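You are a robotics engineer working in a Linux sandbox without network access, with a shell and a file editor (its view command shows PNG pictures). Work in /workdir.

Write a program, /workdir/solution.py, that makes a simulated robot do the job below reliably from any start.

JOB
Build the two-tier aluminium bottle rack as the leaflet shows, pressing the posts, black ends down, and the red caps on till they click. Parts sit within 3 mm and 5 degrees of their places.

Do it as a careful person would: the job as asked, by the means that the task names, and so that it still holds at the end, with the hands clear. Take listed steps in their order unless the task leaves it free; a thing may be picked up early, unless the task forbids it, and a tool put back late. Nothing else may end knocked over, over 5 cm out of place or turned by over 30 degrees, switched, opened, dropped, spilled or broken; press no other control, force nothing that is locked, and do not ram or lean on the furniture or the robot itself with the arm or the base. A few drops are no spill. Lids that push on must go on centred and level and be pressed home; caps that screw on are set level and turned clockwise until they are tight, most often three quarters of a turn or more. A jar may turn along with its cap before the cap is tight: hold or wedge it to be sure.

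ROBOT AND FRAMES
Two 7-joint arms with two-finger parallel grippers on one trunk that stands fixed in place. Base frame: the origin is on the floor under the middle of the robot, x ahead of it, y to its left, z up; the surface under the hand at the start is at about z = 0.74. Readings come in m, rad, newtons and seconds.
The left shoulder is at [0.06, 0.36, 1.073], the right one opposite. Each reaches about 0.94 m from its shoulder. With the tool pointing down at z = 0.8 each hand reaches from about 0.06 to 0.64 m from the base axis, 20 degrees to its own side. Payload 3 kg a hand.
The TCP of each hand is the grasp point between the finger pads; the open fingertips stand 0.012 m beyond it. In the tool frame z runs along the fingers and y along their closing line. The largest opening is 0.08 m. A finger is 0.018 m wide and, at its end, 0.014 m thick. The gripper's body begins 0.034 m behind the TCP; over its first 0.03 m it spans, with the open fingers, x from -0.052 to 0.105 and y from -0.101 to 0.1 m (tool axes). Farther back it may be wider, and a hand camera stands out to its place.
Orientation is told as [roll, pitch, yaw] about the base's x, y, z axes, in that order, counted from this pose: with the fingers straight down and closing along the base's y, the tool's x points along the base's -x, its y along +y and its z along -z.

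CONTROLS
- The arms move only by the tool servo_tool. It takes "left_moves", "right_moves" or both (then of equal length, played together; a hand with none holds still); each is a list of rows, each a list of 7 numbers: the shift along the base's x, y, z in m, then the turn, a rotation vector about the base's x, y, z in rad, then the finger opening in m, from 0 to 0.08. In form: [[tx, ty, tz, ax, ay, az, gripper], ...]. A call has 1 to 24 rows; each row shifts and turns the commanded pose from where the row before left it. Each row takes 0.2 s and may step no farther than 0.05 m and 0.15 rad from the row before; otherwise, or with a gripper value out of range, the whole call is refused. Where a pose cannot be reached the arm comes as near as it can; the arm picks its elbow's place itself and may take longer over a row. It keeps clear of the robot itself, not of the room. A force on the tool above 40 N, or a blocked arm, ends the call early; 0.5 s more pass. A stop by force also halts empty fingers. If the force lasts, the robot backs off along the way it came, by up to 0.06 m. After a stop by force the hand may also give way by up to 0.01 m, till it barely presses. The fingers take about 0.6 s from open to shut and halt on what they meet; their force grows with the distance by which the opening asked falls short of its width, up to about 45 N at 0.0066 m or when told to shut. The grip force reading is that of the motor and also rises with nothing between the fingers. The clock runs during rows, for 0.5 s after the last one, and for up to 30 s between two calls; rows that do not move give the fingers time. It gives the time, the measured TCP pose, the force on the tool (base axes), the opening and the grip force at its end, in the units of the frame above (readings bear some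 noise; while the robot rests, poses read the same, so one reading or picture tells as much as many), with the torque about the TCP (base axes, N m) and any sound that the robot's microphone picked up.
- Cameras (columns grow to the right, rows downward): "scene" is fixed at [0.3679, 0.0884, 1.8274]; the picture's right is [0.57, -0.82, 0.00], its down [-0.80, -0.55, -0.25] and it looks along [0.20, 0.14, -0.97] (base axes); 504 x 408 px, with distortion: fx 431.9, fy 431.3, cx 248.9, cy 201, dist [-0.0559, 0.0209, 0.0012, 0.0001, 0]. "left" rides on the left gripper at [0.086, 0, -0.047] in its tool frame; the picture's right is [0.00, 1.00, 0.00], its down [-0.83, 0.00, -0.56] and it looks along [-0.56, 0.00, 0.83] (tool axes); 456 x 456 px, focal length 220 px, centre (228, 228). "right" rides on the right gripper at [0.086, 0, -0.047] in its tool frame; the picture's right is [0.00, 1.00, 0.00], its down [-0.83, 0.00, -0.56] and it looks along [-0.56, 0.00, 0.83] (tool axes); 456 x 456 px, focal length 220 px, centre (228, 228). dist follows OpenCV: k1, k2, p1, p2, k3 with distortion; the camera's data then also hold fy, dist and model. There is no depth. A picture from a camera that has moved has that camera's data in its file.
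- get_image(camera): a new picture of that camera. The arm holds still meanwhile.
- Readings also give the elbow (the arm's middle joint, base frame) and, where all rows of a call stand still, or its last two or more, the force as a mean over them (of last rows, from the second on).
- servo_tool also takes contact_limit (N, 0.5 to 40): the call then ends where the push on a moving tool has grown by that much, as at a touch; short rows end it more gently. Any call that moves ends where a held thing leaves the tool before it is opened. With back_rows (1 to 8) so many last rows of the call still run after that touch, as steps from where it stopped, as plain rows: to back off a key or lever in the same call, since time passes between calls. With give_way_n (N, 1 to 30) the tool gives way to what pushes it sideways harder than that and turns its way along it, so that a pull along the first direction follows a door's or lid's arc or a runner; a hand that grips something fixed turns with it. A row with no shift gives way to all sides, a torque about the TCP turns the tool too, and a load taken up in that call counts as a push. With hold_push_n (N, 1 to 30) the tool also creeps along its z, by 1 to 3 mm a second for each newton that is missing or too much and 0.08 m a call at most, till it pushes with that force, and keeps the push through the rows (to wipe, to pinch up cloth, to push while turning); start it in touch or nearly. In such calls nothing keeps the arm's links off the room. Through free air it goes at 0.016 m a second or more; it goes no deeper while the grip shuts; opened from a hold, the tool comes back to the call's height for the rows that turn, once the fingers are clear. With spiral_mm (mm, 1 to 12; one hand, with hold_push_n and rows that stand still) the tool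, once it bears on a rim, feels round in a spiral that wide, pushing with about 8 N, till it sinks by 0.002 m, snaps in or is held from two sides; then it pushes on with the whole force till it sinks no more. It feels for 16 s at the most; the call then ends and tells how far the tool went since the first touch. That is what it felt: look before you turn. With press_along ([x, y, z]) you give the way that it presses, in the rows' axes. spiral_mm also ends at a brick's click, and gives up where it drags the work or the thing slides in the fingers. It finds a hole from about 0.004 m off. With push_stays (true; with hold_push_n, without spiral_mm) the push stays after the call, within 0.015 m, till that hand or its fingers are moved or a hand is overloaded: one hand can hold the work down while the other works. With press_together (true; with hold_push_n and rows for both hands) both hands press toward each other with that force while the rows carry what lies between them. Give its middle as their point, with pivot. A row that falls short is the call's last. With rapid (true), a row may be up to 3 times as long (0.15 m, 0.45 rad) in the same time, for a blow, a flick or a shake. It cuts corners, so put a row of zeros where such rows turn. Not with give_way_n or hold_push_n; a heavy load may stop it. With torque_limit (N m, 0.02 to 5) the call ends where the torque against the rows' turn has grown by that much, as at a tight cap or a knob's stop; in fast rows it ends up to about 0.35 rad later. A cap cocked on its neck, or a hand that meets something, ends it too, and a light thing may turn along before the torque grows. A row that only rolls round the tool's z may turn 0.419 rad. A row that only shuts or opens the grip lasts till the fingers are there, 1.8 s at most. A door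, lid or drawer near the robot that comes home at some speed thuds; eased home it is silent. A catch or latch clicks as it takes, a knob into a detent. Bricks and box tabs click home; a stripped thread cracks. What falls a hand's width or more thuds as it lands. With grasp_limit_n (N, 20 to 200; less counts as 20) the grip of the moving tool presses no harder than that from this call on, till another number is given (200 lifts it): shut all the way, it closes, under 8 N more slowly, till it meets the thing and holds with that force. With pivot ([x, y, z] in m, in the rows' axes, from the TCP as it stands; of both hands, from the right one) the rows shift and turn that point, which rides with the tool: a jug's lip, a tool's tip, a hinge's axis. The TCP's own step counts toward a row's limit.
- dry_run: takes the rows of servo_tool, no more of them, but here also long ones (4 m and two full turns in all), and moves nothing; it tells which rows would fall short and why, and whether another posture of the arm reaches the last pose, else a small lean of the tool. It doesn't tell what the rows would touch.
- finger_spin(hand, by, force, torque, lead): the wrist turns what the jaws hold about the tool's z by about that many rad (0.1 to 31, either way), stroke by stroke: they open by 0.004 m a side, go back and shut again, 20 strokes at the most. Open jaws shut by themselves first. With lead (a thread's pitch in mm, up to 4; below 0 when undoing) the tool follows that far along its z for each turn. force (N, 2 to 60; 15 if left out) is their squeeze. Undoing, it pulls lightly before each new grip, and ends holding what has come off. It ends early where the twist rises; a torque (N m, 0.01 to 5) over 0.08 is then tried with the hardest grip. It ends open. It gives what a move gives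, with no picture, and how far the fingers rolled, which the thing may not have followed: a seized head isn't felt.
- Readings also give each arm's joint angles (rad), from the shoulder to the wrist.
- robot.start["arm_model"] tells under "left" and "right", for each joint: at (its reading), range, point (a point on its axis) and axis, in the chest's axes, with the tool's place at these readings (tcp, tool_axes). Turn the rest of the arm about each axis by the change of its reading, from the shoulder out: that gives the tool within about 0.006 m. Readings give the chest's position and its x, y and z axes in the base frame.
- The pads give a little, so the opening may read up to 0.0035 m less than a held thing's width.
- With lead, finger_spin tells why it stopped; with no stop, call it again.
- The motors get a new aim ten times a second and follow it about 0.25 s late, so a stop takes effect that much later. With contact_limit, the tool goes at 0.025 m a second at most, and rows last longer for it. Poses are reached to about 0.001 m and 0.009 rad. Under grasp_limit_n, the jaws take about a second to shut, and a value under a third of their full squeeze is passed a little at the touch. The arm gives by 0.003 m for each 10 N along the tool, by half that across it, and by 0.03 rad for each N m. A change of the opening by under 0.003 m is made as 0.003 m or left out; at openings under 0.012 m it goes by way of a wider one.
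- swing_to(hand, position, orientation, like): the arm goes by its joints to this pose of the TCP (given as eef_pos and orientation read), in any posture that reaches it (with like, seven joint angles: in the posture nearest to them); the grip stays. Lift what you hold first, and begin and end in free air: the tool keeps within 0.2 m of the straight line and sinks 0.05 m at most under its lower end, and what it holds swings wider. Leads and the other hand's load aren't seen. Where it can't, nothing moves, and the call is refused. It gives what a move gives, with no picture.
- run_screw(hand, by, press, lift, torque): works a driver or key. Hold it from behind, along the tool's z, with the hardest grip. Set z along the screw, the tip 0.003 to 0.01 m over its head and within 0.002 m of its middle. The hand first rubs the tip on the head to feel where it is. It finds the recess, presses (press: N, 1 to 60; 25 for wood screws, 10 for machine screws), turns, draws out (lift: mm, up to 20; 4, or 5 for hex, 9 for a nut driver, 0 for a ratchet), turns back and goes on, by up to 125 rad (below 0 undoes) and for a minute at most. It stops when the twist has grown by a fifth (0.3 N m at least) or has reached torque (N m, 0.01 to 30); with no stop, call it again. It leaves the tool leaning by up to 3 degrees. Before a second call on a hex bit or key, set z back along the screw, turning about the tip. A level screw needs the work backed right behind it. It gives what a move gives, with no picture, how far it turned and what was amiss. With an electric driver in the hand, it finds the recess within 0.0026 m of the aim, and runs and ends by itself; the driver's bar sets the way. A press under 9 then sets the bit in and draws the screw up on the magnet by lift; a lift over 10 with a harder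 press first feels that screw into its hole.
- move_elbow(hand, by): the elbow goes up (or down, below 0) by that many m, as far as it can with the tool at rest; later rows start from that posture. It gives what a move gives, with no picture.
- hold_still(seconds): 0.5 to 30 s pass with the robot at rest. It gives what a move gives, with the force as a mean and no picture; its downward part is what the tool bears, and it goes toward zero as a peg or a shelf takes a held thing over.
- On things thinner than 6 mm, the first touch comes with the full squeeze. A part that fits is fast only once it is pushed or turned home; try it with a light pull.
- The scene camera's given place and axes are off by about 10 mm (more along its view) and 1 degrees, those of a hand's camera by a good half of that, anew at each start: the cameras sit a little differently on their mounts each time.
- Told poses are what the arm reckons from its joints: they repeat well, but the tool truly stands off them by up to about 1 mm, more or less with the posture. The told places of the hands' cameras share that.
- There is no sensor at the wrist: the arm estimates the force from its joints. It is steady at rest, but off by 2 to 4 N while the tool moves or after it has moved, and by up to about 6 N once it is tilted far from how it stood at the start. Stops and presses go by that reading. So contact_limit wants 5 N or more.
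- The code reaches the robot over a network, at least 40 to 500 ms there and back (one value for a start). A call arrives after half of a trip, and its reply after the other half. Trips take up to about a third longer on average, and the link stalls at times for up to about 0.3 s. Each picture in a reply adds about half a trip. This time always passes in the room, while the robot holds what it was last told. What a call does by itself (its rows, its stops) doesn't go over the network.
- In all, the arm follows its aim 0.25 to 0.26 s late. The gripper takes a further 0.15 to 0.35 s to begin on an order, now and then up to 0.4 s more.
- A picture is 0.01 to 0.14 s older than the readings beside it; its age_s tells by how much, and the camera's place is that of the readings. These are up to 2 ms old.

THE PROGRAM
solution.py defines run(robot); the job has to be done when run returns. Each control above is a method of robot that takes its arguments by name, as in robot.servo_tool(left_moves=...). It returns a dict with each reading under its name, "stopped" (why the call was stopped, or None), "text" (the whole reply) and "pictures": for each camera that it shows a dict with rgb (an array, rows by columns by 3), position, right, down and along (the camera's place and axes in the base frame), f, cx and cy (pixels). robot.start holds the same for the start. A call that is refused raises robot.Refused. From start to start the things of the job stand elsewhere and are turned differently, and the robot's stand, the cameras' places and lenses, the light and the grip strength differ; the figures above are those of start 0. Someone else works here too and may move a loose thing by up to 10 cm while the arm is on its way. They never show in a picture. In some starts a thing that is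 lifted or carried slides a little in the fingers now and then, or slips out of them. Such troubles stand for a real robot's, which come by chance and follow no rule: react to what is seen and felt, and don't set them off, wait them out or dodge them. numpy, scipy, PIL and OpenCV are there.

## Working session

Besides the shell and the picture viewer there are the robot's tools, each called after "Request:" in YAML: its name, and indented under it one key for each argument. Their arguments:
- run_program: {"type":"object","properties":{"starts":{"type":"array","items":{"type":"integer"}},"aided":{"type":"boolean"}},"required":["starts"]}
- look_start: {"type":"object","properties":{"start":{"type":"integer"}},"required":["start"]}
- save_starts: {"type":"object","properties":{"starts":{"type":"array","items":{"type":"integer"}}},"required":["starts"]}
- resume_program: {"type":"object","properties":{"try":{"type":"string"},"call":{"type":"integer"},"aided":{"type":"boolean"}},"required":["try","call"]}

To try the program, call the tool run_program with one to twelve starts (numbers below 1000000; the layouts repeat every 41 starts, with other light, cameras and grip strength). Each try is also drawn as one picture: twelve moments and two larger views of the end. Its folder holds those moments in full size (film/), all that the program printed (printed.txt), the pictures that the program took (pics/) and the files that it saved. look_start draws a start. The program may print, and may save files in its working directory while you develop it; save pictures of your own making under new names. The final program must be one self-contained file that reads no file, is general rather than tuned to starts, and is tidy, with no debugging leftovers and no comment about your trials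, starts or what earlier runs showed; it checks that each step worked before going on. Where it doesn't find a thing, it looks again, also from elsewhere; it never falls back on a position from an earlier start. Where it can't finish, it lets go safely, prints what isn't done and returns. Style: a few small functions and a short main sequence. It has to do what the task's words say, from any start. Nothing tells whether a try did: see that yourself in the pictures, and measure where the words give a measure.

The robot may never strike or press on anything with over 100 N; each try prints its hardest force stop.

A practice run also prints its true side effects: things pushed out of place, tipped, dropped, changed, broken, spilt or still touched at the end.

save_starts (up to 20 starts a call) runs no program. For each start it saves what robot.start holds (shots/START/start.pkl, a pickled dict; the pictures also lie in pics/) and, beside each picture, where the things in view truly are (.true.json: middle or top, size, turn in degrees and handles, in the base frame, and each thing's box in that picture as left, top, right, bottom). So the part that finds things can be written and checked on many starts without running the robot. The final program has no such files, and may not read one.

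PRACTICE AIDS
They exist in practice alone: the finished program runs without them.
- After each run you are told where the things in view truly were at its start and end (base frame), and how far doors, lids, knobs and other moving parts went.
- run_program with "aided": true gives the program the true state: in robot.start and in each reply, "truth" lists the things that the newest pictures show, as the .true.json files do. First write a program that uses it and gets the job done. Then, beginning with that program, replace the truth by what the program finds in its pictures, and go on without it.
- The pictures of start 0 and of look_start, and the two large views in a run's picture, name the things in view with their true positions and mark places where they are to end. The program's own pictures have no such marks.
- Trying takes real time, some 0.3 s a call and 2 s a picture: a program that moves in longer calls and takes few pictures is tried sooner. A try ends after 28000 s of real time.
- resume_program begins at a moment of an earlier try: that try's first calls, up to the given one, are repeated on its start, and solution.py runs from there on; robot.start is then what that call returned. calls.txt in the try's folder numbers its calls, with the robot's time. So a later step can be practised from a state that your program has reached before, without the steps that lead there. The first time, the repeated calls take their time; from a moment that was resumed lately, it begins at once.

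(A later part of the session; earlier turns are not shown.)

```bash
cd /workdir && cat src/d_fit.py src/e_hand.py src/f_bench.py src/g_survey.py
```

```text
# ---------------------------------------------------------------- finding a shape in pictures

def leeway(across, height, tilt, turn):
    """How unsure a pose is, as six standard deviations."""
    return np.array([across, across, height, tilt, tilt, turn])


def visible(shape, frame, view, others, most=None):
    """Numbers of the shape's edge points that the view should show."""
    chosen = np.flatnonzero(view.shows(apply(frame, shape.points), [(shape, frame), *others]))
    if most and len(chosen) > most:
        chosen = chosen[np.linspace(0, len(chosen) - 1, most).astype(int)]
    return chosen


def sweep(shape, view, middle, reach, period, count, step=0.007):
    """The best few poses on a grid of shifts (up to reach in x and y) and turns about the upright."""
    shifts = np.array(list(itertools.product(*(np.arange(-r, r + step / 2, step) for r in reach))))
    radius = np.linalg.norm(shape.points - shape.points.mean(0), axis=1).max()
    depth = np.linalg.norm(middle[:3, 3] - view.camera[:3, 3])
    blur = float(np.clip(np.round(0.7 * step / depth * view.focal), 2, 8))
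    found = []
    for yaw in np.linspace(0, period, int(np.ceil(period / min(1.6 * step / radius, 0.26))), endpoint=False):
        frame = nudged(middle, np.array([0, 0, 0, 0, 0, yaw]))
        eye = apply(inverse(frame), view.camera[:3, 3])
        chosen = np.flatnonzero(~blocked(shape.points, eye, shape.boxes))
        chosen = chosen[np.linspace(0, len(chosen) - 1, 90).astype(int)]
        poses = np.tile(frame, (len(shifts), 1, 1))
        poses[:, :2, 3] += shifts
        scores = view.match(shape, chosen, poses, blur)
        found += [(scores[i], poses[i]) for i in np.argsort(-scores)[:count]]
    best = []
    for _, frame in sorted(found, key=lambda item: -item[0]):
        if len(best) < count and all(np.abs(frame - other)[:3].dot([0.7 * radius] * 3 + [1]).max() > 2.2 * step
                                     for other in best):
            best.append(frame)
    return best


def settle(shape, frame, views, spread, others=(), blurs=(5, 3, 3, 2, 1.5), axes=np.eye(3), tries=500):
    """Improves a rough pose by shrinking random steps (spread, in the given axes); gives its score too."""
    random, score = np.random.default_rng(0), 0.0
    mean, cover, start = np.zeros(6), np.diag(spread ** 2), frame
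    turn_to_base = np.kron(np.eye(2), axes)
    for blur in blurs:
        steps = np.vstack([mean, random.multivariate_normal(mean, cover, tries, check_valid="ignore")])
        moves = steps @ turn_to_base.T
        poses = np.tile(start, (len(steps), 1, 1))
        poses[:, :3, :3] = Rotation.from_rotvec(moves[:, 3:]).as_matrix() @ start[:3, :3]
        poses[:, :3, 3] += moves[:, :3]
        seen = [(view, visible(shape, frame, view, others, 160)) for view in views]
        seen = [(view, chosen) for view, chosen in seen if len(chosen) > 20]
        if not seen:
            return 0.0, start
        scores = np.average([view.match(shape, chosen, poses, blur) for view, chosen in seen], axis=0,
                            weights=[len(chosen) for _, chosen in seen])
        scores -= 0.002 * ((steps / spread) ** 2).sum(1)
        elite = np.argsort(-scores)[:16]
        mean, cover = steps[elite[:4]].mean(0), 1.3 * np.cov(steps[elite].T) + np.diag((0.04 * spread) ** 2)
        score, frame = scores[elite[0]], poses[elite[0]]
    return score, frame


def refine(shape, frame, views, spread, others=(), expected=None, axes=np.eye(3), windows=(2.5, 2, 1.5, 1.2, 1, 1)):
    """Fits the pose to the nearest edges, to a fraction of a pixel; also gives the share of edges that agree."""
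    expected = frame if expected is None else expected
    turn_to_base = np.kron(np.eye(2), axes)
    prior = turn_to_base @ np.diag(spread ** -2.0) @ turn_to_base.T
    support = 0.0
    for window in windows:
        normal_matrix, right_side, agree = prior.copy(), prior @ difference(expected, frame), []
        for view in views:
            chosen = visible(shape, frame, view, others)
            if len(chosen) < 10:
                continue
            points = apply(frame, shape.points[chosen])
            pixels, normals = view.normals(points, shape.directions[chosen] @ frame[:3, :3].T)
            offsets, clear = view.nearest_edges(pixels, normals, window)
            by_shift = np.stack([((view.project(points + 1e-5 * e)[0] - pixels) * normals).sum(1) / 1e-5
                                 for e in np.eye(3)], 1)
            slopes = np.hstack([by_shift, np.cross(points - frame[:3, 3], by_shift)])
            weights = clear / (1 + (offsets / (0.6 * window)) ** 2) ** 2
            normal_matrix += slopes.T @ (slopes * weights[:, None])
            right_side += slopes.T @ (weights * offsets)
            agree.append(clear * np.exp(-0.5 * (offsets / 0.9) ** 2))
        if not agree:
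            return 0.0, frame
        support = float(np.concatenate(agree).mean())
        frame = nudged(frame, np.linalg.solve(normal_matrix, right_side))
    return support, frame


def follow(shape, frame, view, spreads, others, axes=np.eye(3)):
    """The fit near a known pose; each wider spread has to give a clearly better one to be believed."""
    fits = [refine(shape, frame, [view], spreads[0], others, frame, axes)]
    for rank, spread in enumerate(spreads):
        rough = settle(shape, frame, [view], spread, others, axes=axes)[1]
        support, found = refine(shape, rough, [view], spread, others, frame, axes)
        log("   tier", round(support, 2), np.round(np.kron(np.eye(2), axes.T) @ difference(found, frame) * 1000, 1))  #dev
        fits.append((support - 0.07 * rank, found))
    return max(fits, key=lambda fit: fit[0])


def best_fits(shape, seeds, views, spread, others=(), keep=4):
    """Follows up rough poses; gives the best few as (support, pose), the best first."""
    rough = sorted((settle(shape, seed, views, spread, others) for seed in seeds), key=lambda item: -item[0])
    fits = []
    for _, frame in rough[:keep]:
        _, frame = settle(shape, frame, views, spread / 2, others, (2, 2, 1.5, 1.5))
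        fits.append(refine(shape, frame, views, spread, others))
    return sorted(fits, key=lambda item: -item[0])


# ---------------------------------------------------------------- a hand

CAMERA_PLACE, CAMERA_AXIS = np.array([0.086, 0, -0.047]), np.array([-0.56, 0, 0.83])
HAND_BULK = MM * np.array([[[-33, -101, -110], [33, 101, -34]], [[-52, -101, -110], [-33, 101, -44]],
                           [[33, -25, -110], [90, 25, -42]], [[90, -25, -110], [105, 25, -52]],
                           [[-50, -50, -260], [50, 50, -110]]])


def looking_at(point, distance, yaw, pitch):
    """The tool pose from which the camera sees the point in the middle of its picture."""
    tool = tool_pose((0, 0, 0), yaw, pitch)
    tool[:3, 3] = point - apply(tool, CAMERA_PLACE + distance * CAMERA_AXIS)
    return tool


class Hand:
    """One arm: its moves, its fingers and its camera."""

    def __init__(self, robot, name):
        self.robot, self.name = robot, name
        self.side = 1 if name == "left" else -1
        self.shoulder = np.array(robot.start["chest position"]) + robot.start["arm_model"][name]["point"][0]
        self.mount = np.eye(4)
        self.part = self.in_hand = None
        self.seen, self.sounds = False, ""
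        self.read(robot.start)
        self.aim, self.opening = self.tool, min(self.gap, 0.08)

    def read(self, reply):
        roll, pitch, yaw = reply[self.name + "_orientation"]
        self.tool = tool_pose(reply[self.name + "_eef_pos"], yaw, pitch, roll)
        self.gap, self.joints = reply[self.name + "_finger_gap"], reply[self.name + "_joint angles"]
        self.stopped = reply["stopped"] or ""
        self.sounds += reply.get("heard") or ""

    def holds(self):
        return self.gap > 3 * MM

    def bearing(self, tool):
        out = tool[..., :3, 3] - self.shoulder
        return np.arctan2(out[..., 1], out[..., 0])

    def wrist_turn(self, tool):
        """How far the wrist is turned from the middle of its range, and the yaw of that middle."""
        middle = self.bearing(tool) - self.side * np.pi / 4
        return wrapped(yaw_of(tool) - middle), middle

    def wrist(self, tool):
        """Where the forearm ends."""
        along = tool[..., :3, 2]
        out = tool[..., :3, 3] - 0.207 * along - self.shoulder
        across = out - along * (out * along).sum(-1, keepdims=True)
        return self.shoulder + out - 0.088 * unit(across)

    def stretch(self, tool):
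        return np.linalg.norm(self.wrist(tool) - self.shoulder, axis=-1)

    def bend(self, tool):
        """The angle between the forearm and the line from the wrist to the shoulder."""
        return np.arccos(np.minimum(self.stretch(tool) / 0.78, 1))

    def reaches(self, tool):
        """Whether elbow and wrist stay within their ranges, and the wrist does not fold over."""
        unfolded = (unit(self.wrist(tool) - self.shoulder) * tool[..., :3, 2]).sum(-1) < np.cos(self.bend(tool) - 0.05)
        return unfolded & (np.abs(self.stretch(tool) - 0.488) < 0.218) & (np.abs(self.wrist_turn(tool)[0]) < 2.55)

    def boxes(self, tool, opening):
        """What fingers, hand, wrist and the plate on the forearm's inner side may fill, in the tool frame."""
        inward, bend, arm = unit(self.shoulder - self.wrist(tool)), self.bend(tool), []
        for elbow in (UP, -tool[:3, 2]):
            forearm = (np.cos(bend) * inward + np.sin(bend) * unit(elbow - inward * (inward @ elbow))) @ tool[:3, :3]
            wrist, hinge = 0.088 * unit(forearm * (1, 1, 0)) - 0.207 * Z, unit(np.cross(forearm, Z))
            arm += [wrist, *(wrist + 0.082 * self.side * hinge + length * forearm for length in (0, 0.09, 0.18))]
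        return np.concatenate([finger_boxes(opening)[1:], HAND_BULK, np.array(arm)[:, None] + [[-0.048], [0.048]]])

    def between(self, start, goal, step, turn_step=0.125):
        """Poses along a straight line; the wrist turns the way that its range allows."""
        yaws = [sum(self.wrist_turn(frame)) for frame in (start, goal)]
        leans = [pose(yaw=-yaw) @ pose(axes=frame[:3, :3]) for yaw, frame in zip(yaws, (start, goal))]
        lean, shift = difference(leans[1], leans[0]), goal[:3, 3] - start[:3, 3]
        turn = np.hypot(yaws[1] - yaws[0], np.linalg.norm(lean))
        count = int(max(1, np.ceil(np.linalg.norm(shift) / step), np.ceil(turn / turn_step)))
        return [pose(start[:3, 3] + t * shift, (1 - t) * yaws[0] + t * yaws[1]) @ nudged(leans[0], t * lean)
                for t in np.arange(1, count + 1) / count]

    def track(self, goals, step, turn_step=0.125):
        poses = [self.aim]
        for goal in goals:
            poses += self.between(poses[-1], goal, step, turn_step)
        return poses

    def rows(self, track):
        rows = [[*map(float, difference(b, a)), float(self.opening)] for a, b in zip(track, track[1:])]
        return {self.name + "_moves": rows}

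    def can_follow(self, *goals):
        """Asks the robot whether the arm would get through these poses."""
        text = self.robot.dry_run(**self.rows(self.track(goals, 1.0, 1.0)[:25]))["text"]
        log("DRY", text[:300])  #dev
        return "fall short" not in text

    def move(self, *goals, step=0.04, rest=0, **options):
        """Goes through the goals; tells whether it got to the last without a stop."""
        track = self.track(goals, step)
        track += [track[-1]] * rest
        for first in range(0, len(track) - 1, 24):
            leg = track[first:first + 25]
            self.read(self.robot.servo_tool(**self.rows(leg), **options))
            distance, angle = gaps(self.tool, leg[-1])
            log(f"  move {self.name} {fmt(self.tool)} err {np.round(difference(self.tool, leg[-1]) * 1000, 1)} gap {self.gap}", options or "", self.robot.extra(self.name))  #dev
            arrived = not self.stopped and distance < 0.004 and angle < 0.04
            self.aim = nudged(leg[-1], 0.25 * difference(self.tool, leg[-1])) if arrived else self.tool
            if self.part and not self.holds():
                raise Trouble(f"the {self.part.name} left the fingers")
            if not arrived and (self.stopped or first + 25 >= len(track) or distance > 0.02):
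                return False
        return True

    def go(self, *goals, step=0.04):
        """A move through free air, which has to arrive."""
        if self.move(*goals, step=step):
            return
        if self.stopped or gaps(self.tool, goals[-1])[0] > 0.03 or not self.move(goals[-1], step=step):
            raise Trouble(f"the {self.name} hand did not get where it should")

    def grip(self, opening):
        self.opening = float(np.clip(opening, 0, 0.08))
        self.move(self.aim, rest=1)

    def unwind(self):
        """Brings the arm back to its plain posture, elbow up, about the tool where it is."""
        swing = float(-self.side * self.bearing(self.tool))
        like = [swing, 0.3, 0.0, 2.0, 0.0, 0.9, swing]
        with contextlib.suppress(self.robot.Refused):
            self.read(self.robot.swing_to(hand=self.name, position=self.tool[:3, 3].tolist(),
                                          orientation=[0.0, 0.0, float(yaw_of(self.tool))], like=like))
            self.aim = self.tool
            log("  unwind", self.name, self.joints)  #dev

    def look(self):
        picture = self.robot.get_image(camera=self.name)["pictures"][self.name]
        view = View(picture, self.tool, self.gap, self.mount)
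        self.robot.keep(view, self)  #dev
        return view


# ---------------------------------------------------------------- what stands on the table, and the ways round it

class Part:
    def __init__(self, shape, frame, name=None):
        self.shape, self.frame, self.name = shape, frame, name or KINDS[shape].name
        self.strayed = self.clicked = False
        self.tried, self.lain = [], []

    def points(self):
        return apply(self.frame, self.shape.skin)

    def middle(self):
        return apply(self.frame, self.shape.middle)


class Bench:
    """The hands, the loose parts, the missing ones, and the rack as far as it is built."""

    def __init__(self, robot):
        self.robot = robot
        self.left, self.right = self.hands = Hand(robot, "left"), Hand(robot, "right")
        self.loose, self.missing, self.built = [], [], []
        self.rack = self.tray = None

    def add_to_rack(self, shape, place):
        self.built.append((shape, place))
        self.rack.shape = Shape([shape.placed(place) for shape, place in self.built])

    def lose(self, part):
        """Notes that the part has to be looked for."""
        if part in self.loose:
            self.loose.remove(part)
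        if part not in self.missing:
            self.missing.append(part)

    def resting(self, without=None):
        return [part for part in self.loose + [self.rack, self.tray] if part and part is not without]

    def things(self, without=None):
        """The (shape, pose) of everything known, held parts too."""
        held = [(hand.part.shape, hand.tool @ hand.in_hand) for hand in self.hands if hand.part not in (None, without)]
        return [(part.shape, part.frame) for part in self.resting(without)] + held

    def obstacles(self, without=None):
        """Points on what is known, and on the room that missing parts took on the table."""
        unsure = [part for part in self.missing if part is not without and part.points()[:, 2].min() < TABLE + 0.015]
        return np.concatenate([np.zeros((0, 3))] + [part.points() for part in self.resting(without) + unsure])

    def leaflet_stand(self):
        """Points on the room that the leaflet takes, leaning behind the tray and to its left."""
        x, y = self.tray.frame[:2, 3]
        return np.array([(x + 0.14 + 0.2 * up, y + along, TABLE + up)
                         for up in np.arange(0, 0.3, 0.02) for along in np.arange(0, 0.48, 0.02)])


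def lowest(boxes, frame):
    return frame[2, 3] + (boxes * frame[2, :3]).min(1).sum(1).min()


def within(boxes, points, margin):
    """Which of the points come within the margin of one of the boxes."""
    return ((points[:, None] > boxes[:, 0] - margin) & (points[:, None] < boxes[:, 1] + margin)).all(2).any(1)


def lift_needed(boxes, frame, points, margin):
    """How far the frame has to rise for its boxes to be above and clear of the points by the margin."""
    boxes, up = boxes + [[-margin], [margin]], np.where(np.abs(frame[2, :3]) < 1e-6, 1e-6, frame[2, :3])
    middles, halves = apply(frame, boxes.mean(1)), (boxes[:, 1] - boxes[:, 0]) / 2 @ np.abs(frame[:3, :3]).T
    points = points[(np.abs(points[:, :2] - frame[:2, 3]) < (np.abs(middles - frame[:3, 3]) + halves).max(0)[:2]).all(1)]
    near = (np.abs(points[:, :1] - middles[:, 0]) < halves[:, 0]) & (np.abs(points[:, 1:2] - middles[:, 1]) < halves[:, 1])
    point, box = np.nonzero(near)
    spans = (apply(inverse(frame), points[point])[:, None] - boxes[box]) / up
    enter, leave = spans.min(1).max(1), spans.max(1).min(1)
    return leave[enter < leave].max(initial=-1)


def has_room(hand, tool, opening, obstacles, floor):
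    """Whether the hand can come straight down to this pose."""
    boxes = hand.boxes(tool, opening)
    return lowest(boxes, tool) > floor + 3 * MM and lift_needed(boxes, tool, obstacles, 2 * MM) < 0


def route(bench, hand, goal):
    """Poses that lead up and across to above the goal, high enough to clear what is near the way."""
    corners = [hand.aim.copy(), goal.copy()]
    for frame in corners if gaps(*corners)[0] > 0.2 else []:
        frame[0, 3] = min(frame[0, 3], 0.7)
    way = [frame.copy() for frame in hand.track(corners + [goal], 0.025 if hand.part else 0.035)]
    for tool in way[1:-1]:
        bearing = hand.bearing(tool)
        tool[:2, 3] -= max(hand.stretch(tool) - 0.69, 0) * np.array([np.cos(bearing), np.sin(bearing)])
    margin, floor = (0.018, TABLE + 0.04) if hand.part else (0.03, TABLE + 0.125)
    obstacles, heights = bench.obstacles(), []
    for tool in way:
        bulks = [(hand.boxes(tool, max(hand.gap, hand.opening)), tool)]
        bulks += [(hand.part.shape.boxes, tool @ hand.in_hand)] if hand.part else []
        lifts = [max(lift_needed(*bulk, obstacles, margin), floor - lowest(*bulk)) for bulk in bulks]
        heights.append(tool[2, 3] + max(lifts if hand.part else lifts + [0]))
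    heights = np.max([heights, [hand.aim[2, 3]] + heights[:-1], heights[1:] + [goal[2, 3]]], axis=0)
    heights = np.minimum(np.maximum.accumulate(heights), np.maximum.accumulate(heights[::-1])[::-1])
    for tool, height in zip(way, heights):
        tool[2, 3] = height
    return way


def travel(bench, hand, goal):
    """Up, across and down to the goal."""
    way = route(bench, hand, goal)
    for leg in (way[:1], way[1:], [goal]):
        leg = [frame for frame, before in zip(leg, [hand.aim] + leg) if max(gaps(frame, before)) > 2e-3]
        if leg:
            hand.go(*leg, step=0.03 if hand.part else 0.045)


def park(bench, hand):
    """Takes the hand out of the way, and its arm back to the plain posture."""
    goal = tool_pose((0.52, hand.side * 0.5, TABLE + 0.32))
    if gaps(goal, hand.tool)[0] > 0.02:
        travel(bench, hand, goal)
    if abs(hand.joints[2]) > 0.6:
        hand.unwind()


def take_turn(bench, hand):
    park(bench, bench.right if hand is bench.left else bench.left)
    if abs(hand.joints[2]) > 0.9:
        park(bench, hand)


# ---------------------------------------------------------------- looking round

def overview(bench, hand, x, y):
    """A picture from high above the point."""
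    poses = [looking_at(np.array([x, y, TABLE]), 0.39, 0.0, pitch) for pitch in (0.25, 0.1, -0.05, -0.2)]
    travel(bench, hand, next((tool for tool in poses if hand.reaches(tool)), poses[-1]))
    return hand.look()


def scan(bench, hand, shape, height, spots, period, spread, enough, known=()):
    """Looks from above at one spot after another, till it sees the shape somewhere new."""
    for x, y in spots:
        view = overview(bench, hand, x, y)
        seeds = sweep(shape, view, pose((x, y, height)), (0.19, 0.25), period, 24 if shape is SHELF else 10)
        for support, frame in best_fits(shape, seeds, [view], spread, keep=8):
            whole = view.inside(view.project(apply(frame, shape.points))[0]).mean() > 0.85
            log("scan", round(support, 2), fmt(frame), whole)  #dev
            if support > enough and whole and all(gaps(frame, other)[0] > 0.06 for other in known):
                return frame
    raise Trouble("a part could not be found")


def calibrate(bench, hand, part, middle):
    """Looks at the part from several sides and works out how the camera truly sits on the hand."""
    sightings = []
    for yaw, pitch in ((0, 0.5), (0.9, 0.15), (0, -0.15), (-1.3, 0.1), (-2.3, 0.35), (-1.2, 0.55)):
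        tool = looking_at(apply(part.frame, middle), 0.26, hand.side * yaw, pitch)
        if hand.reaches(tool):
            travel(bench, hand, tool)
            view = hand.look()
            spread = leeway(0.009, 0.007, 0.015, 0.015)
            support, frame = best_fits(part.shape, [part.frame], [view], spread)[0]
            log("calib", round(support, 2), fmt(frame))  #dev
            if support > 0.45:
                sightings.append((view.told, inverse(view.camera) @ frame))
    if len(sightings) < 3:
        raise Trouble("the hand camera could not be calibrated")
    level = pose(part.frame[:3, 3], yaw_of(part.frame))

    def misfit(values):
        mount, frame = nudged(np.eye(4), values[:6]), nudged(level, values[6:])
        errors = [difference(told @ mount @ seen, frame) / leeway(4e-4, 4e-4, 0.002, 0.002) for told, seen in sightings]
        return np.concatenate(errors + [values[:6] / leeway(0.008, 0.008, 0.015, 0.015), values[9:11] / 0.002])

    values = least_squares(misfit, np.zeros(12), x_scale=1e-3, loss="soft_l1").x
    hand.mount, part.frame = nudged(np.eye(4), values[:6]), nudged(level, values[6:])
    log("mount", np.round(values[:6] * 1000, 1), fmt(part.frame), "\n", np.round(misfit(values)[:-8].reshape(-1, 6), 1))  #dev


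def survey(bench):
    """Finds the tray's parts, the base frame and the shelves."""
    steady = leeway(0.006, 0.006, 0.01, 0.05)
    bench.loose, bench.tray = [], None
    take_turn(bench, bench.right)
    spots = [(0.7, -0.1), (0.6, -0.25), (0.62, 0.05), (0.45, -0.1)]
    tray = Part(FULL_TRAY, scan(bench, bench.right, FULL_TRAY, TABLE + 4 * MM, spots, 2 * np.pi, steady, 0.42), "tray")
    bench.loose = [tray]
    calibrate(bench, bench.right, tray, np.array([0, -0.07, 0.02]))
    bench.loose = [Part(shape, tray.frame @ pose((x * MM, y * MM, 0))) for shape, x, y in TRAY_PLACES]
    bench.tray = Part(TRAY, tray.frame, "tray")
    take_turn(bench, bench.left)
    spots = [(0.65, 0.22), (0.5, 0.25), (0.72, 0.35), (0.45, 0.05)]
    base = Part(BASE, scan(bench, bench.left, BASE, TABLE, spots, np.pi, steady, 0.5))
    bench.loose.append(base)
    calibrate(bench, bench.left, base, 0.02 * UP)
    spots = [(0.55, 0.52), (0.76, 0.55), (0.65, 0.65), (0.75, 0.42), (0.45, 0.4)]
    for first in range(2):
        known = [part.frame for part in bench.loose if part.shape is SHELF]
        frame = scan(bench, bench.left, SHELF, TABLE + 0.012, spots[first:] + spots[:first], np.pi,
                     leeway(0.007, 0.007, 0.08, 0.05), 0.55, known)
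        bench.loose.append(Part(SHELF, frame))
```

```bash
cd /workdir && cat src/h_plan.py src/i_work.py
```

```text
# ---------------------------------------------------------------- choosing a grasp

# grasp: the tool in the part's frame once it is held; skew: how the open hand is turned off that, for reach or room
Plan = namedtuple("Plan", "hand grasp skew goal width opening")
SKEWS = [X * 0] + [axis * angle for axis in (X, Z) for angle in (0.1, -0.1, 0.2, -0.2, 0.35, -0.35, 0.5, -0.5)]
SKEWS += [Z * 0.7, Z * -0.7] + [X * roll + Z * yaw for roll in (0.25, -0.25) for yaw in (0.3, -0.3)]


def grasps(part):
    """Costs, tool poses in the part's frame and widths of grasps from above; the camera should see a rail's end."""
    upright = part.frame[2, :3]
    for rank, (at, closing, width) in enumerate(KINDS[part.shape].grips):
        if abs(upright @ closing) > 0.75:
            continue
        top = max((side * axis for axis in (X, Y, Z) for side in (1, -1) if not axis @ closing), key=upright.dot)
        for across, pitch in itertools.product((closing, -closing), np.arange(-10, 13) / 10):
            axes = np.array([np.cross(top, across), across, -top]).T @ turned(Y * pitch)[:3, :3]
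            cost = 0.15 * rank + 30 * width + (at[0] * axes[0, 0] < -0.02)
            ways = [top, -axes[:, 2]] if abs(pitch) > 0.45 else [top]
            for lift, way in [(0, top), *itertools.product((5.5, 8.5, 12), ways)]:
                yield cost + 0.05 * lift, pose(at + lift * MM * way, axes=axes), width


def strain(hand, tools, most_lean=1.25):
    """How awkward these tool poses are for the hand; without end where it can't take them."""
    lean = np.arccos(np.clip(-tools[..., 2, 2], -1, 1))
    cost = 5 * lean + 5 * lean ** 2 + 0.3 * np.abs(yaw_of(tools)) + 0.2 * np.abs(hand.wrist_turn(tools)[0])
    able = hand.reaches(tools) & hand.reaches(raised(tools, 0.06)) & (lean < most_lean)
    return np.where(able, cost + 0.75 * (hand.side > 0), np.inf)


def pads_fit(shape, grasp, width):
    """Whether the shut fingers and the hand are clear of the rest of the part."""
    points = apply(inverse(grasp), shape.skin)
    return not (within(HAND_BULK, points, 3 * MM).any() or within(finger_boxes(width + 4 * MM)[1:], points, MM).any())


def plan_grasp(bench, part, goals, most_lean):
    """The plainest grasp with reach and room both at the part and at one of the goals, or None."""
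    if not goals:
        return None
    costs, poses, widths = map(np.array, zip(*grasps(part)))
    skews = np.array([turned(skew) for skew in SKEWS])
    starts, ends = part.frame @ poses @ skews[:, None], np.array(goals)[:, None] @ poses
    end_costs = np.array([strain(hand, ends, most_lean) for hand in bench.hands])
    totals = np.array([strain(hand, starts) for hand in bench.hands]) + end_costs.min(1, keepdims=True)
    totals += costs + 40 * np.linalg.norm(SKEWS, axis=1, keepdims=True)
    tries = np.zeros_like(totals)
    for hand, tool in part.tried:
        tries[bench.hands.index(hand)] += np.exp(-0.5 * ((starts - tool) ** 2).dot([6, 6, 6, 2500]).sum(-1))
    totals += np.where(tries < 1.3, 4 * tries, np.inf)
    others = np.vstack([bench.obstacles(without=part), bench.leaflet_stand()])

    @cache
    def surroundings(goal=None):
        points = apply(part.frame if goal is None else goals[goal], part.shape.skin)
        return np.vstack([others, points]), points[:, 2].min()

    @cache
    def best_goal(h, n):
        order = [goal for goal in np.argsort(end_costs[h, :, n])[:5] if np.isfinite(end_costs[h, goal, n])]
        order = (goal for goal in order if has_room(bench.hands[h], ends[goal, n], widths[n] + 9 * MM, *surroundings(goal)))
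        return next(order, None) if pads_fit(part.shape, poses[n], widths[n]) else None

    for h, s, n in zip(*np.unravel_index(np.argsort(totals, axis=None)[:np.isfinite(totals).sum()], totals.shape)):
        hand, goal = bench.hands[h], best_goal(h, n)
        for opening in [] if goal is None else widths[n] + np.array([14, 9, 24, 36] if s else [14, 9]) * MM:
            if opening <= 0.08 and has_room(hand, starts[s, n], opening, *surroundings()):
                return Plan(hand, poses[n], skews[s], goals[goal], widths[n], opening)
    return None


def free_places(bench, part, up):
    """New poses of the part with this side up, on the barest bit of the table that each hand reaches with ease."""
    shape, (x, y), obstacles = part.shape, bench.tray.frame[:2, 3], bench.obstacles(without=part)
    spots = np.array(list(itertools.product(np.arange(0.37, x - 0.05, 0.02), np.arange(y - 0.16, y + 0.35, 0.02))))
    tip = pose(axes=Rotation.align_vectors([UP], [up])[0].as_matrix()) @ pose(-shape.middle)
    tip, plan_view, places = raised(tip, TABLE - apply(tip, shape.points)[:, 2].min()), KDTree(obstacles[:, :2]), []
    for hand, yaw in itertools.product(bench.hands, np.arange(12) * np.pi / 6):
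        frame, stretch = pose(yaw=yaw) @ tip, np.linalg.norm(spots - hand.shoulder[:2], axis=1)
        ends = spots[:, None] + apply(frame, shape.middle + np.outer((-1, 0, 1), X * shape.half))[:, :2]
        room = np.minimum(plan_view.query(ends)[0], ends[..., 0] - 0.2).min(1).clip(max=0.17)
        spot = spots[np.argmax(room - 0.1 * np.abs(stretch - 0.52) - 2 * np.maximum(np.abs(stretch - 0.53) - 0.12, 0))]
        places.append(pose((*spot, 0)) @ frame)
    places = [place for place in places if not any(np.less(gaps(place, old), (0.1, 0.9)).all() for old in part.lain)]
    return [place for place in places if lift_needed(shape.boxes, place, obstacles, 0.012) < 0]


def upper_side(frame):
    return max((X, Y, Z, -X, -Y, -Z), key=frame[2, :3].dot)


def better_sides(part):
    """Sides to turn up, the best first; a cap may be let go on a slant, from which it settles."""
    now = part.frame[2, :3]
    for up in (Z, X, Y, -X, -Y, -Z):
        yield up
        if part.shape is CAP and abs(now @ up) < 0.5:
            yield up + 0.45 * now



def blockers(bench, part):
    """The loose parts that have to go before this one can be taken."""
    def can_take():
        return plan_grasp(trial, part, places, 1.0)

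    places, trial, needed = free_places(bench, part, upper_side(part.frame)), copy.copy(bench), []
    trial.loose = [part]
    others = [other for other in bench.loose if other is not part] if can_take() else []
    for other in sorted(others, key=lambda other: -np.linalg.norm(other.middle() - part.middle())):
        trial.loose.append(other)
        if not can_take():
            needed.append(trial.loose.pop())
    return needed


def hooks(bench, part):
    """Poses of the guard rail with one spigot behind the part, and a clear lane for drawing it away from the rack."""
    points, obstacles = part.points(), bench.obstacles(without=part)
    outward = unit((part.middle() - bench.rack.middle()) * (1, 1, 0))
    for yaw in np.arange(-7, 8) * np.pi / 12:
        frame = pose((*part.middle()[:2], points[:, 2].min()), yaw)
        own = apply(inverse(frame), points)
        back, (_, right, _), (_, left, top) = own[np.abs(own[:, 1]) < 0.012, 0].min(), own.min(0), own.max(0)
        lanes = np.array([[(back - 0.023, -0.012, 0.005), (0.15, 0.012, 0.085)], [(0, right, 0.01), (0.1, left, top)],
                          [(0.15, -0.012, 0.028), (0.36, 0.012, 0.085)]])
        if not within(lanes, apply(inverse(frame), obstacles), 0).any() and (np.cos(yaw) > 0.4 or frame[:3, 0] @ outward > 0):
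            yield frame @ pose((back - 0.013, 0, 0.004)) @ turned(-0.14 * Y) @ pose((0.11, 0, 0))

# ---------------------------------------------------------------- taking and setting down

STANDING = [leeway(0.002, 0.0005, 0.003, 0.02), leeway(0.007, 0.0005, 0.003, 0.06), leeway(0.006, 0.001, 0.1, 0.1)]
LEANING = [leeway(0.002, 0.002, 0.025, 0.02), leeway(0.007, 0.004, 0.06, 0.05)]
BUILT = [leeway(0.002, 0.001, 0.002, 0.012), leeway(0.006, 0.001, 0.002, 0.05)]
PLACED = [leeway(0.001, 0.001, 0.015, 0.015), leeway(0.003, 0.005, 0.06, 0.04)]
HELD = [np.array([across, sideways, down, 0.006, swing, 0.008]) for across, sideways, down, swing
        in ((0.0007, 0.001, 0.0003, 0.012), (0.003, 0.001, 0.002, 0.05), (0.007, 0.001, 0.005, 0.15))]


def enough(shape):
    """The share of its edges that a part shows where it truly is; those of black or crowded shapes are faint."""
    return 0.52 if shape in KINDS and shape is not JOINT else 0.35


def relocate(bench, part, view, spreads):
    """Updates the part's pose from the view; it has to be about where it was."""
    others = bench.things(without=part)
    support, frame = follow(part.shape, part.frame, view, spreads, others)
    log("relocate", part.name, round(support, 2), fmt(frame), np.round(difference(frame, part.frame) * 1000, 1))  #dev
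    bench.robot.overlay(view, [(part.shape, frame)], others)  #dev
    bench.robot.note("relocate", view=view, kind=part.name, frame=frame, others=others)  #dev
    if support < enough(part.shape):
        bench.lose(part)
        raise Trouble(f"the {part.name} is not where it was")
    part.frame = frame


def check_hold(bench, hand, view):
    """Updates how the part sits in the fingers; small changes after the first sight are averaged."""
    part, axes = hand.part, hand.tool[:3, :3]
    others = bench.things(without=part)
    pivot = pose(hand.in_hand[:3, :3].T @ hand.in_hand[:3, 3])
    shape, frame = Shape([part.shape.placed(pivot)]), hand.tool @ hand.in_hand @ inverse(pivot)
    support, found = follow(shape, frame, view, HELD, others, axes)
    log("hold", round(support, 2), np.round(np.kron(np.eye(2), axes.T) @ difference(found, frame) * 1000, 1))  #dev
    bench.robot.overlay(view, [(shape, found)], others)  #dev
    bench.robot.note("hold", view=view, kind=part.name, frame=found @ pivot, others=others)  #dev
    if support > enough(part.shape):
        distance, angle = gaps(found, frame)
        gain = 0.6 if hand.seen and distance < 1.5 * MM and angle < 0.025 else 1
        hand.in_hand, hand.seen = inverse(hand.tool) @ nudged(frame, gain * difference(found, frame)) @ pivot, True


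def approach(bench, part, plan, replan):
    """Brings a hand over the part and looks at it, till a grasp stands; gives that plan."""
    for _ in range(8):
        hand, tool, end = plan.hand, part.frame @ plan.grasp @ plan.skew, plan.goal @ plan.grasp
        log("PICK", part.name, hand.name, fmt(plan.grasp), np.round(difference(plan.skew, np.eye(4))[3:], 2), plan.opening, "leans", round(lean_of(tool), 2), round(lean_of(plan.goal @ plan.grasp), 2), "goal", fmt(plan.goal))  #dev
        take_turn(bench, hand)
        hand.opening = plan.opening
        way = [raised(tool, 0.12), tool, raised(tool, 0.12), raised(end, 0.12), end]
        if max(lean_of(tool), lean_of(end)) > 0.55 and not hand.can_follow(*way):
            part.tried.append((hand, tool))
        else:
            travel(bench, hand, raised(tool, 0.045))
            relocate(bench, part, hand.look(), LEANING if part.strayed or part.shape is SHELF else STANDING)
            if gaps(part.frame @ plan.grasp @ plan.skew, tool)[0] < 0.004:
                return plan
        plan = replan() or plan
    raise Trouble(f"no grasp of the {part.name} will do")


def pick(bench, part, plan):
    """From above the part: takes it and lifts it clear."""
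    hand, tool, skew = plan.hand, part.frame @ plan.grasp @ plan.skew, gaps(plan.skew, np.eye(4))[1]
    part.tried.append((hand, tool))
    hand.go(raised(tool, 0.03))
    if hand.move(tool, step=0.005, contact_limit=8) or gaps(hand.tool, tool)[0] < 0.003:
        hand.grip(0)
    if hand.opening or not hand.holds() or abs(hand.gap - plan.width) > (3 + 20 * skew) * MM:
        hand.grip(plan.opening)
        bench.lose(part)
        raise Trouble(f"the fingers missed the {part.name}")
    bench.loose.remove(part)
    hand.part, hand.seen, hand.sounds = part, False, ""
    hand.in_hand = inverse(plan.grasp) if skew else inverse(hand.tool) @ part.frame
    hand.go(raised(hand.aim, 0.025 + 0.13 * lean_of(plan.skew)), step=0.008)
    check_hold(bench, hand, hand.look())


def release(bench, hand):
    """Opens the fingers and draws them off; gives the part, which counts as loose."""
    part, hand.part = hand.part, None
    part.frame, part.clicked = hand.tool @ hand.in_hand, "snap" in hand.sounds
    bench.loose.append(part)
    hand.grip(hand.gap + 10 * MM)
    hand.go(raised(hand.aim, 0.05), step=0.015)
    return part


def push(hand, tool, force):
    """Straight down to this pose, or till the force is met; gives the way that is left."""
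    hand.move(raised(tool, -(4 + 0.5 * force) * MM), step=0.002 if force < 10 else 0.001, contact_limit=force)
    log("LEFT TO GO", np.round(difference(hand.tool, tool) * 1000, 1))  #dev
    return difference(hand.tool, tool)[2]


def set_down(bench, hand, goal):
    """Puts the held part on the table; gives it."""
    hand.part.lain = [goal] + hand.part.lain[:2]
    travel(bench, hand, raised(goal, 0.035) @ inverse(hand.in_hand))
    check_hold(bench, hand, hand.look())
    hand.go(raised(goal, 0.03) @ inverse(hand.in_hand))
    push(hand, goal @ inverse(hand.in_hand), 6)
    return release(bench, hand)


def place_aside(bench, hand):
    """A free place for the held part, with the side up that is uppermost now."""
    def cost(place):
        tool = place @ inverse(hand.in_hand)
        return strain(hand, tool) + 20 * (not has_room(hand, tool, hand.gap + 9 * MM, bench.obstacles(), TABLE))

    places = free_places(bench, hand.part, upper_side(hand.tool @ hand.in_hand))
    if not places:
        raise Trouble(f"there is no room for the {hand.part.name}")
    return min(places, key=cost)


def rake(bench, part):
    """Draws a part that the hand can't get at out into the open, with the guard rail for a hook."""
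    plan = fetch(bench, GUARD, [goal for hook in hooks(bench, part) for goal in alike(GUARD, hook)])
    hand, obstacles = plan.hand, bench.obstacles(without=part)
    way = unit((plan.goal[:3, 3] - part.middle()) * (1, 1, 0))
    poses = [pose(0.008 * step * way) @ plan.goal for step in range(30)]
    clear = sum(lift_needed(GUARD.boxes, frame, bench.rack.points(), 0.02) > 0 for frame in poses[:-7])
    floor = part.points()[:, 2].min()
    ground, drop = obstacles[obstacles[:, 2] < floor + 5 * MM], max(floor - TABLE, 0)
    poses = [raised(frame, max(lift_needed(GUARD.boxes, frame, ground, 3 * MM), -drop)) for frame in poses[:clear + 7]]
    travel(bench, hand, raised(pose(0.008 * clear * way) @ plan.goal, 0.03) @ inverse(hand.in_hand))
    check_hold(bench, hand, hand.look())
    hand.move(*(frame @ inverse(hand.in_hand) for frame in [raised(plan.goal, 0.03), *poses]), step=0.009, contact_limit=9)
    bench.lose(part)
    hand.go(raised(hand.tool, 0.02), raised(poses[-1], 0.03 + drop) @ inverse(hand.in_hand), step=0.01)
    set_down(bench, hand, place_aside(bench, hand)).strayed = True
    seek(bench, part)


def errands(bench, parts, goals):
    """What may be done to get one of the parts to the goals: (part, goals, the hand's lean there, whether that is all)."""
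    for group in ([part for part in parts if part.strayed], [part for part in parts if not part.strayed]):
        for part in group:
            yield part, goals, 0.55, True
        for part in group:
            for up in better_sides(part):
                yield part, free_places(bench, part, up), 1.0, False
    for part in parts:
        for other in blockers(bench, part):
            yield other, free_places(bench, other, upper_side(other.frame)), 1.0, False


def fetch(bench, shape, goals):
    """Takes up such a part for one of the goals, first freeing it or turning it over where need be; gives the plan."""
    for _ in range(8):
        parts = sorted((part for part in bench.loose if part.shape is shape), key=lambda part: part.frame[0, 3])
        for part, places, lean, direct in errands(bench, parts, goals):
            plan = plan_grasp(bench, part, places, lean)
            if plan:
                break
        else:
            hooked = [part for part in parts if bench.rack and shape is not GUARD and list(hooks(bench, part))]
            if not hooked:
                break
            rake(bench, hooked[0])
            continue
        plan = approach(bench, part, plan, lambda: plan_grasp(bench, part, places, lean))
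        pick(bench, part, plan)
        if direct:
            return plan
        set_down(bench, plan.hand, plan.goal).strayed = True
        if np.abs(plan.goal[2, :3]).max() < 0.99:
            seek(bench, part)
    for part in [part for part in bench.loose if part.shape is shape]:
        bench.lose(part)
    raise Trouble(f"no {KINDS[shape].name} can be taken")
```

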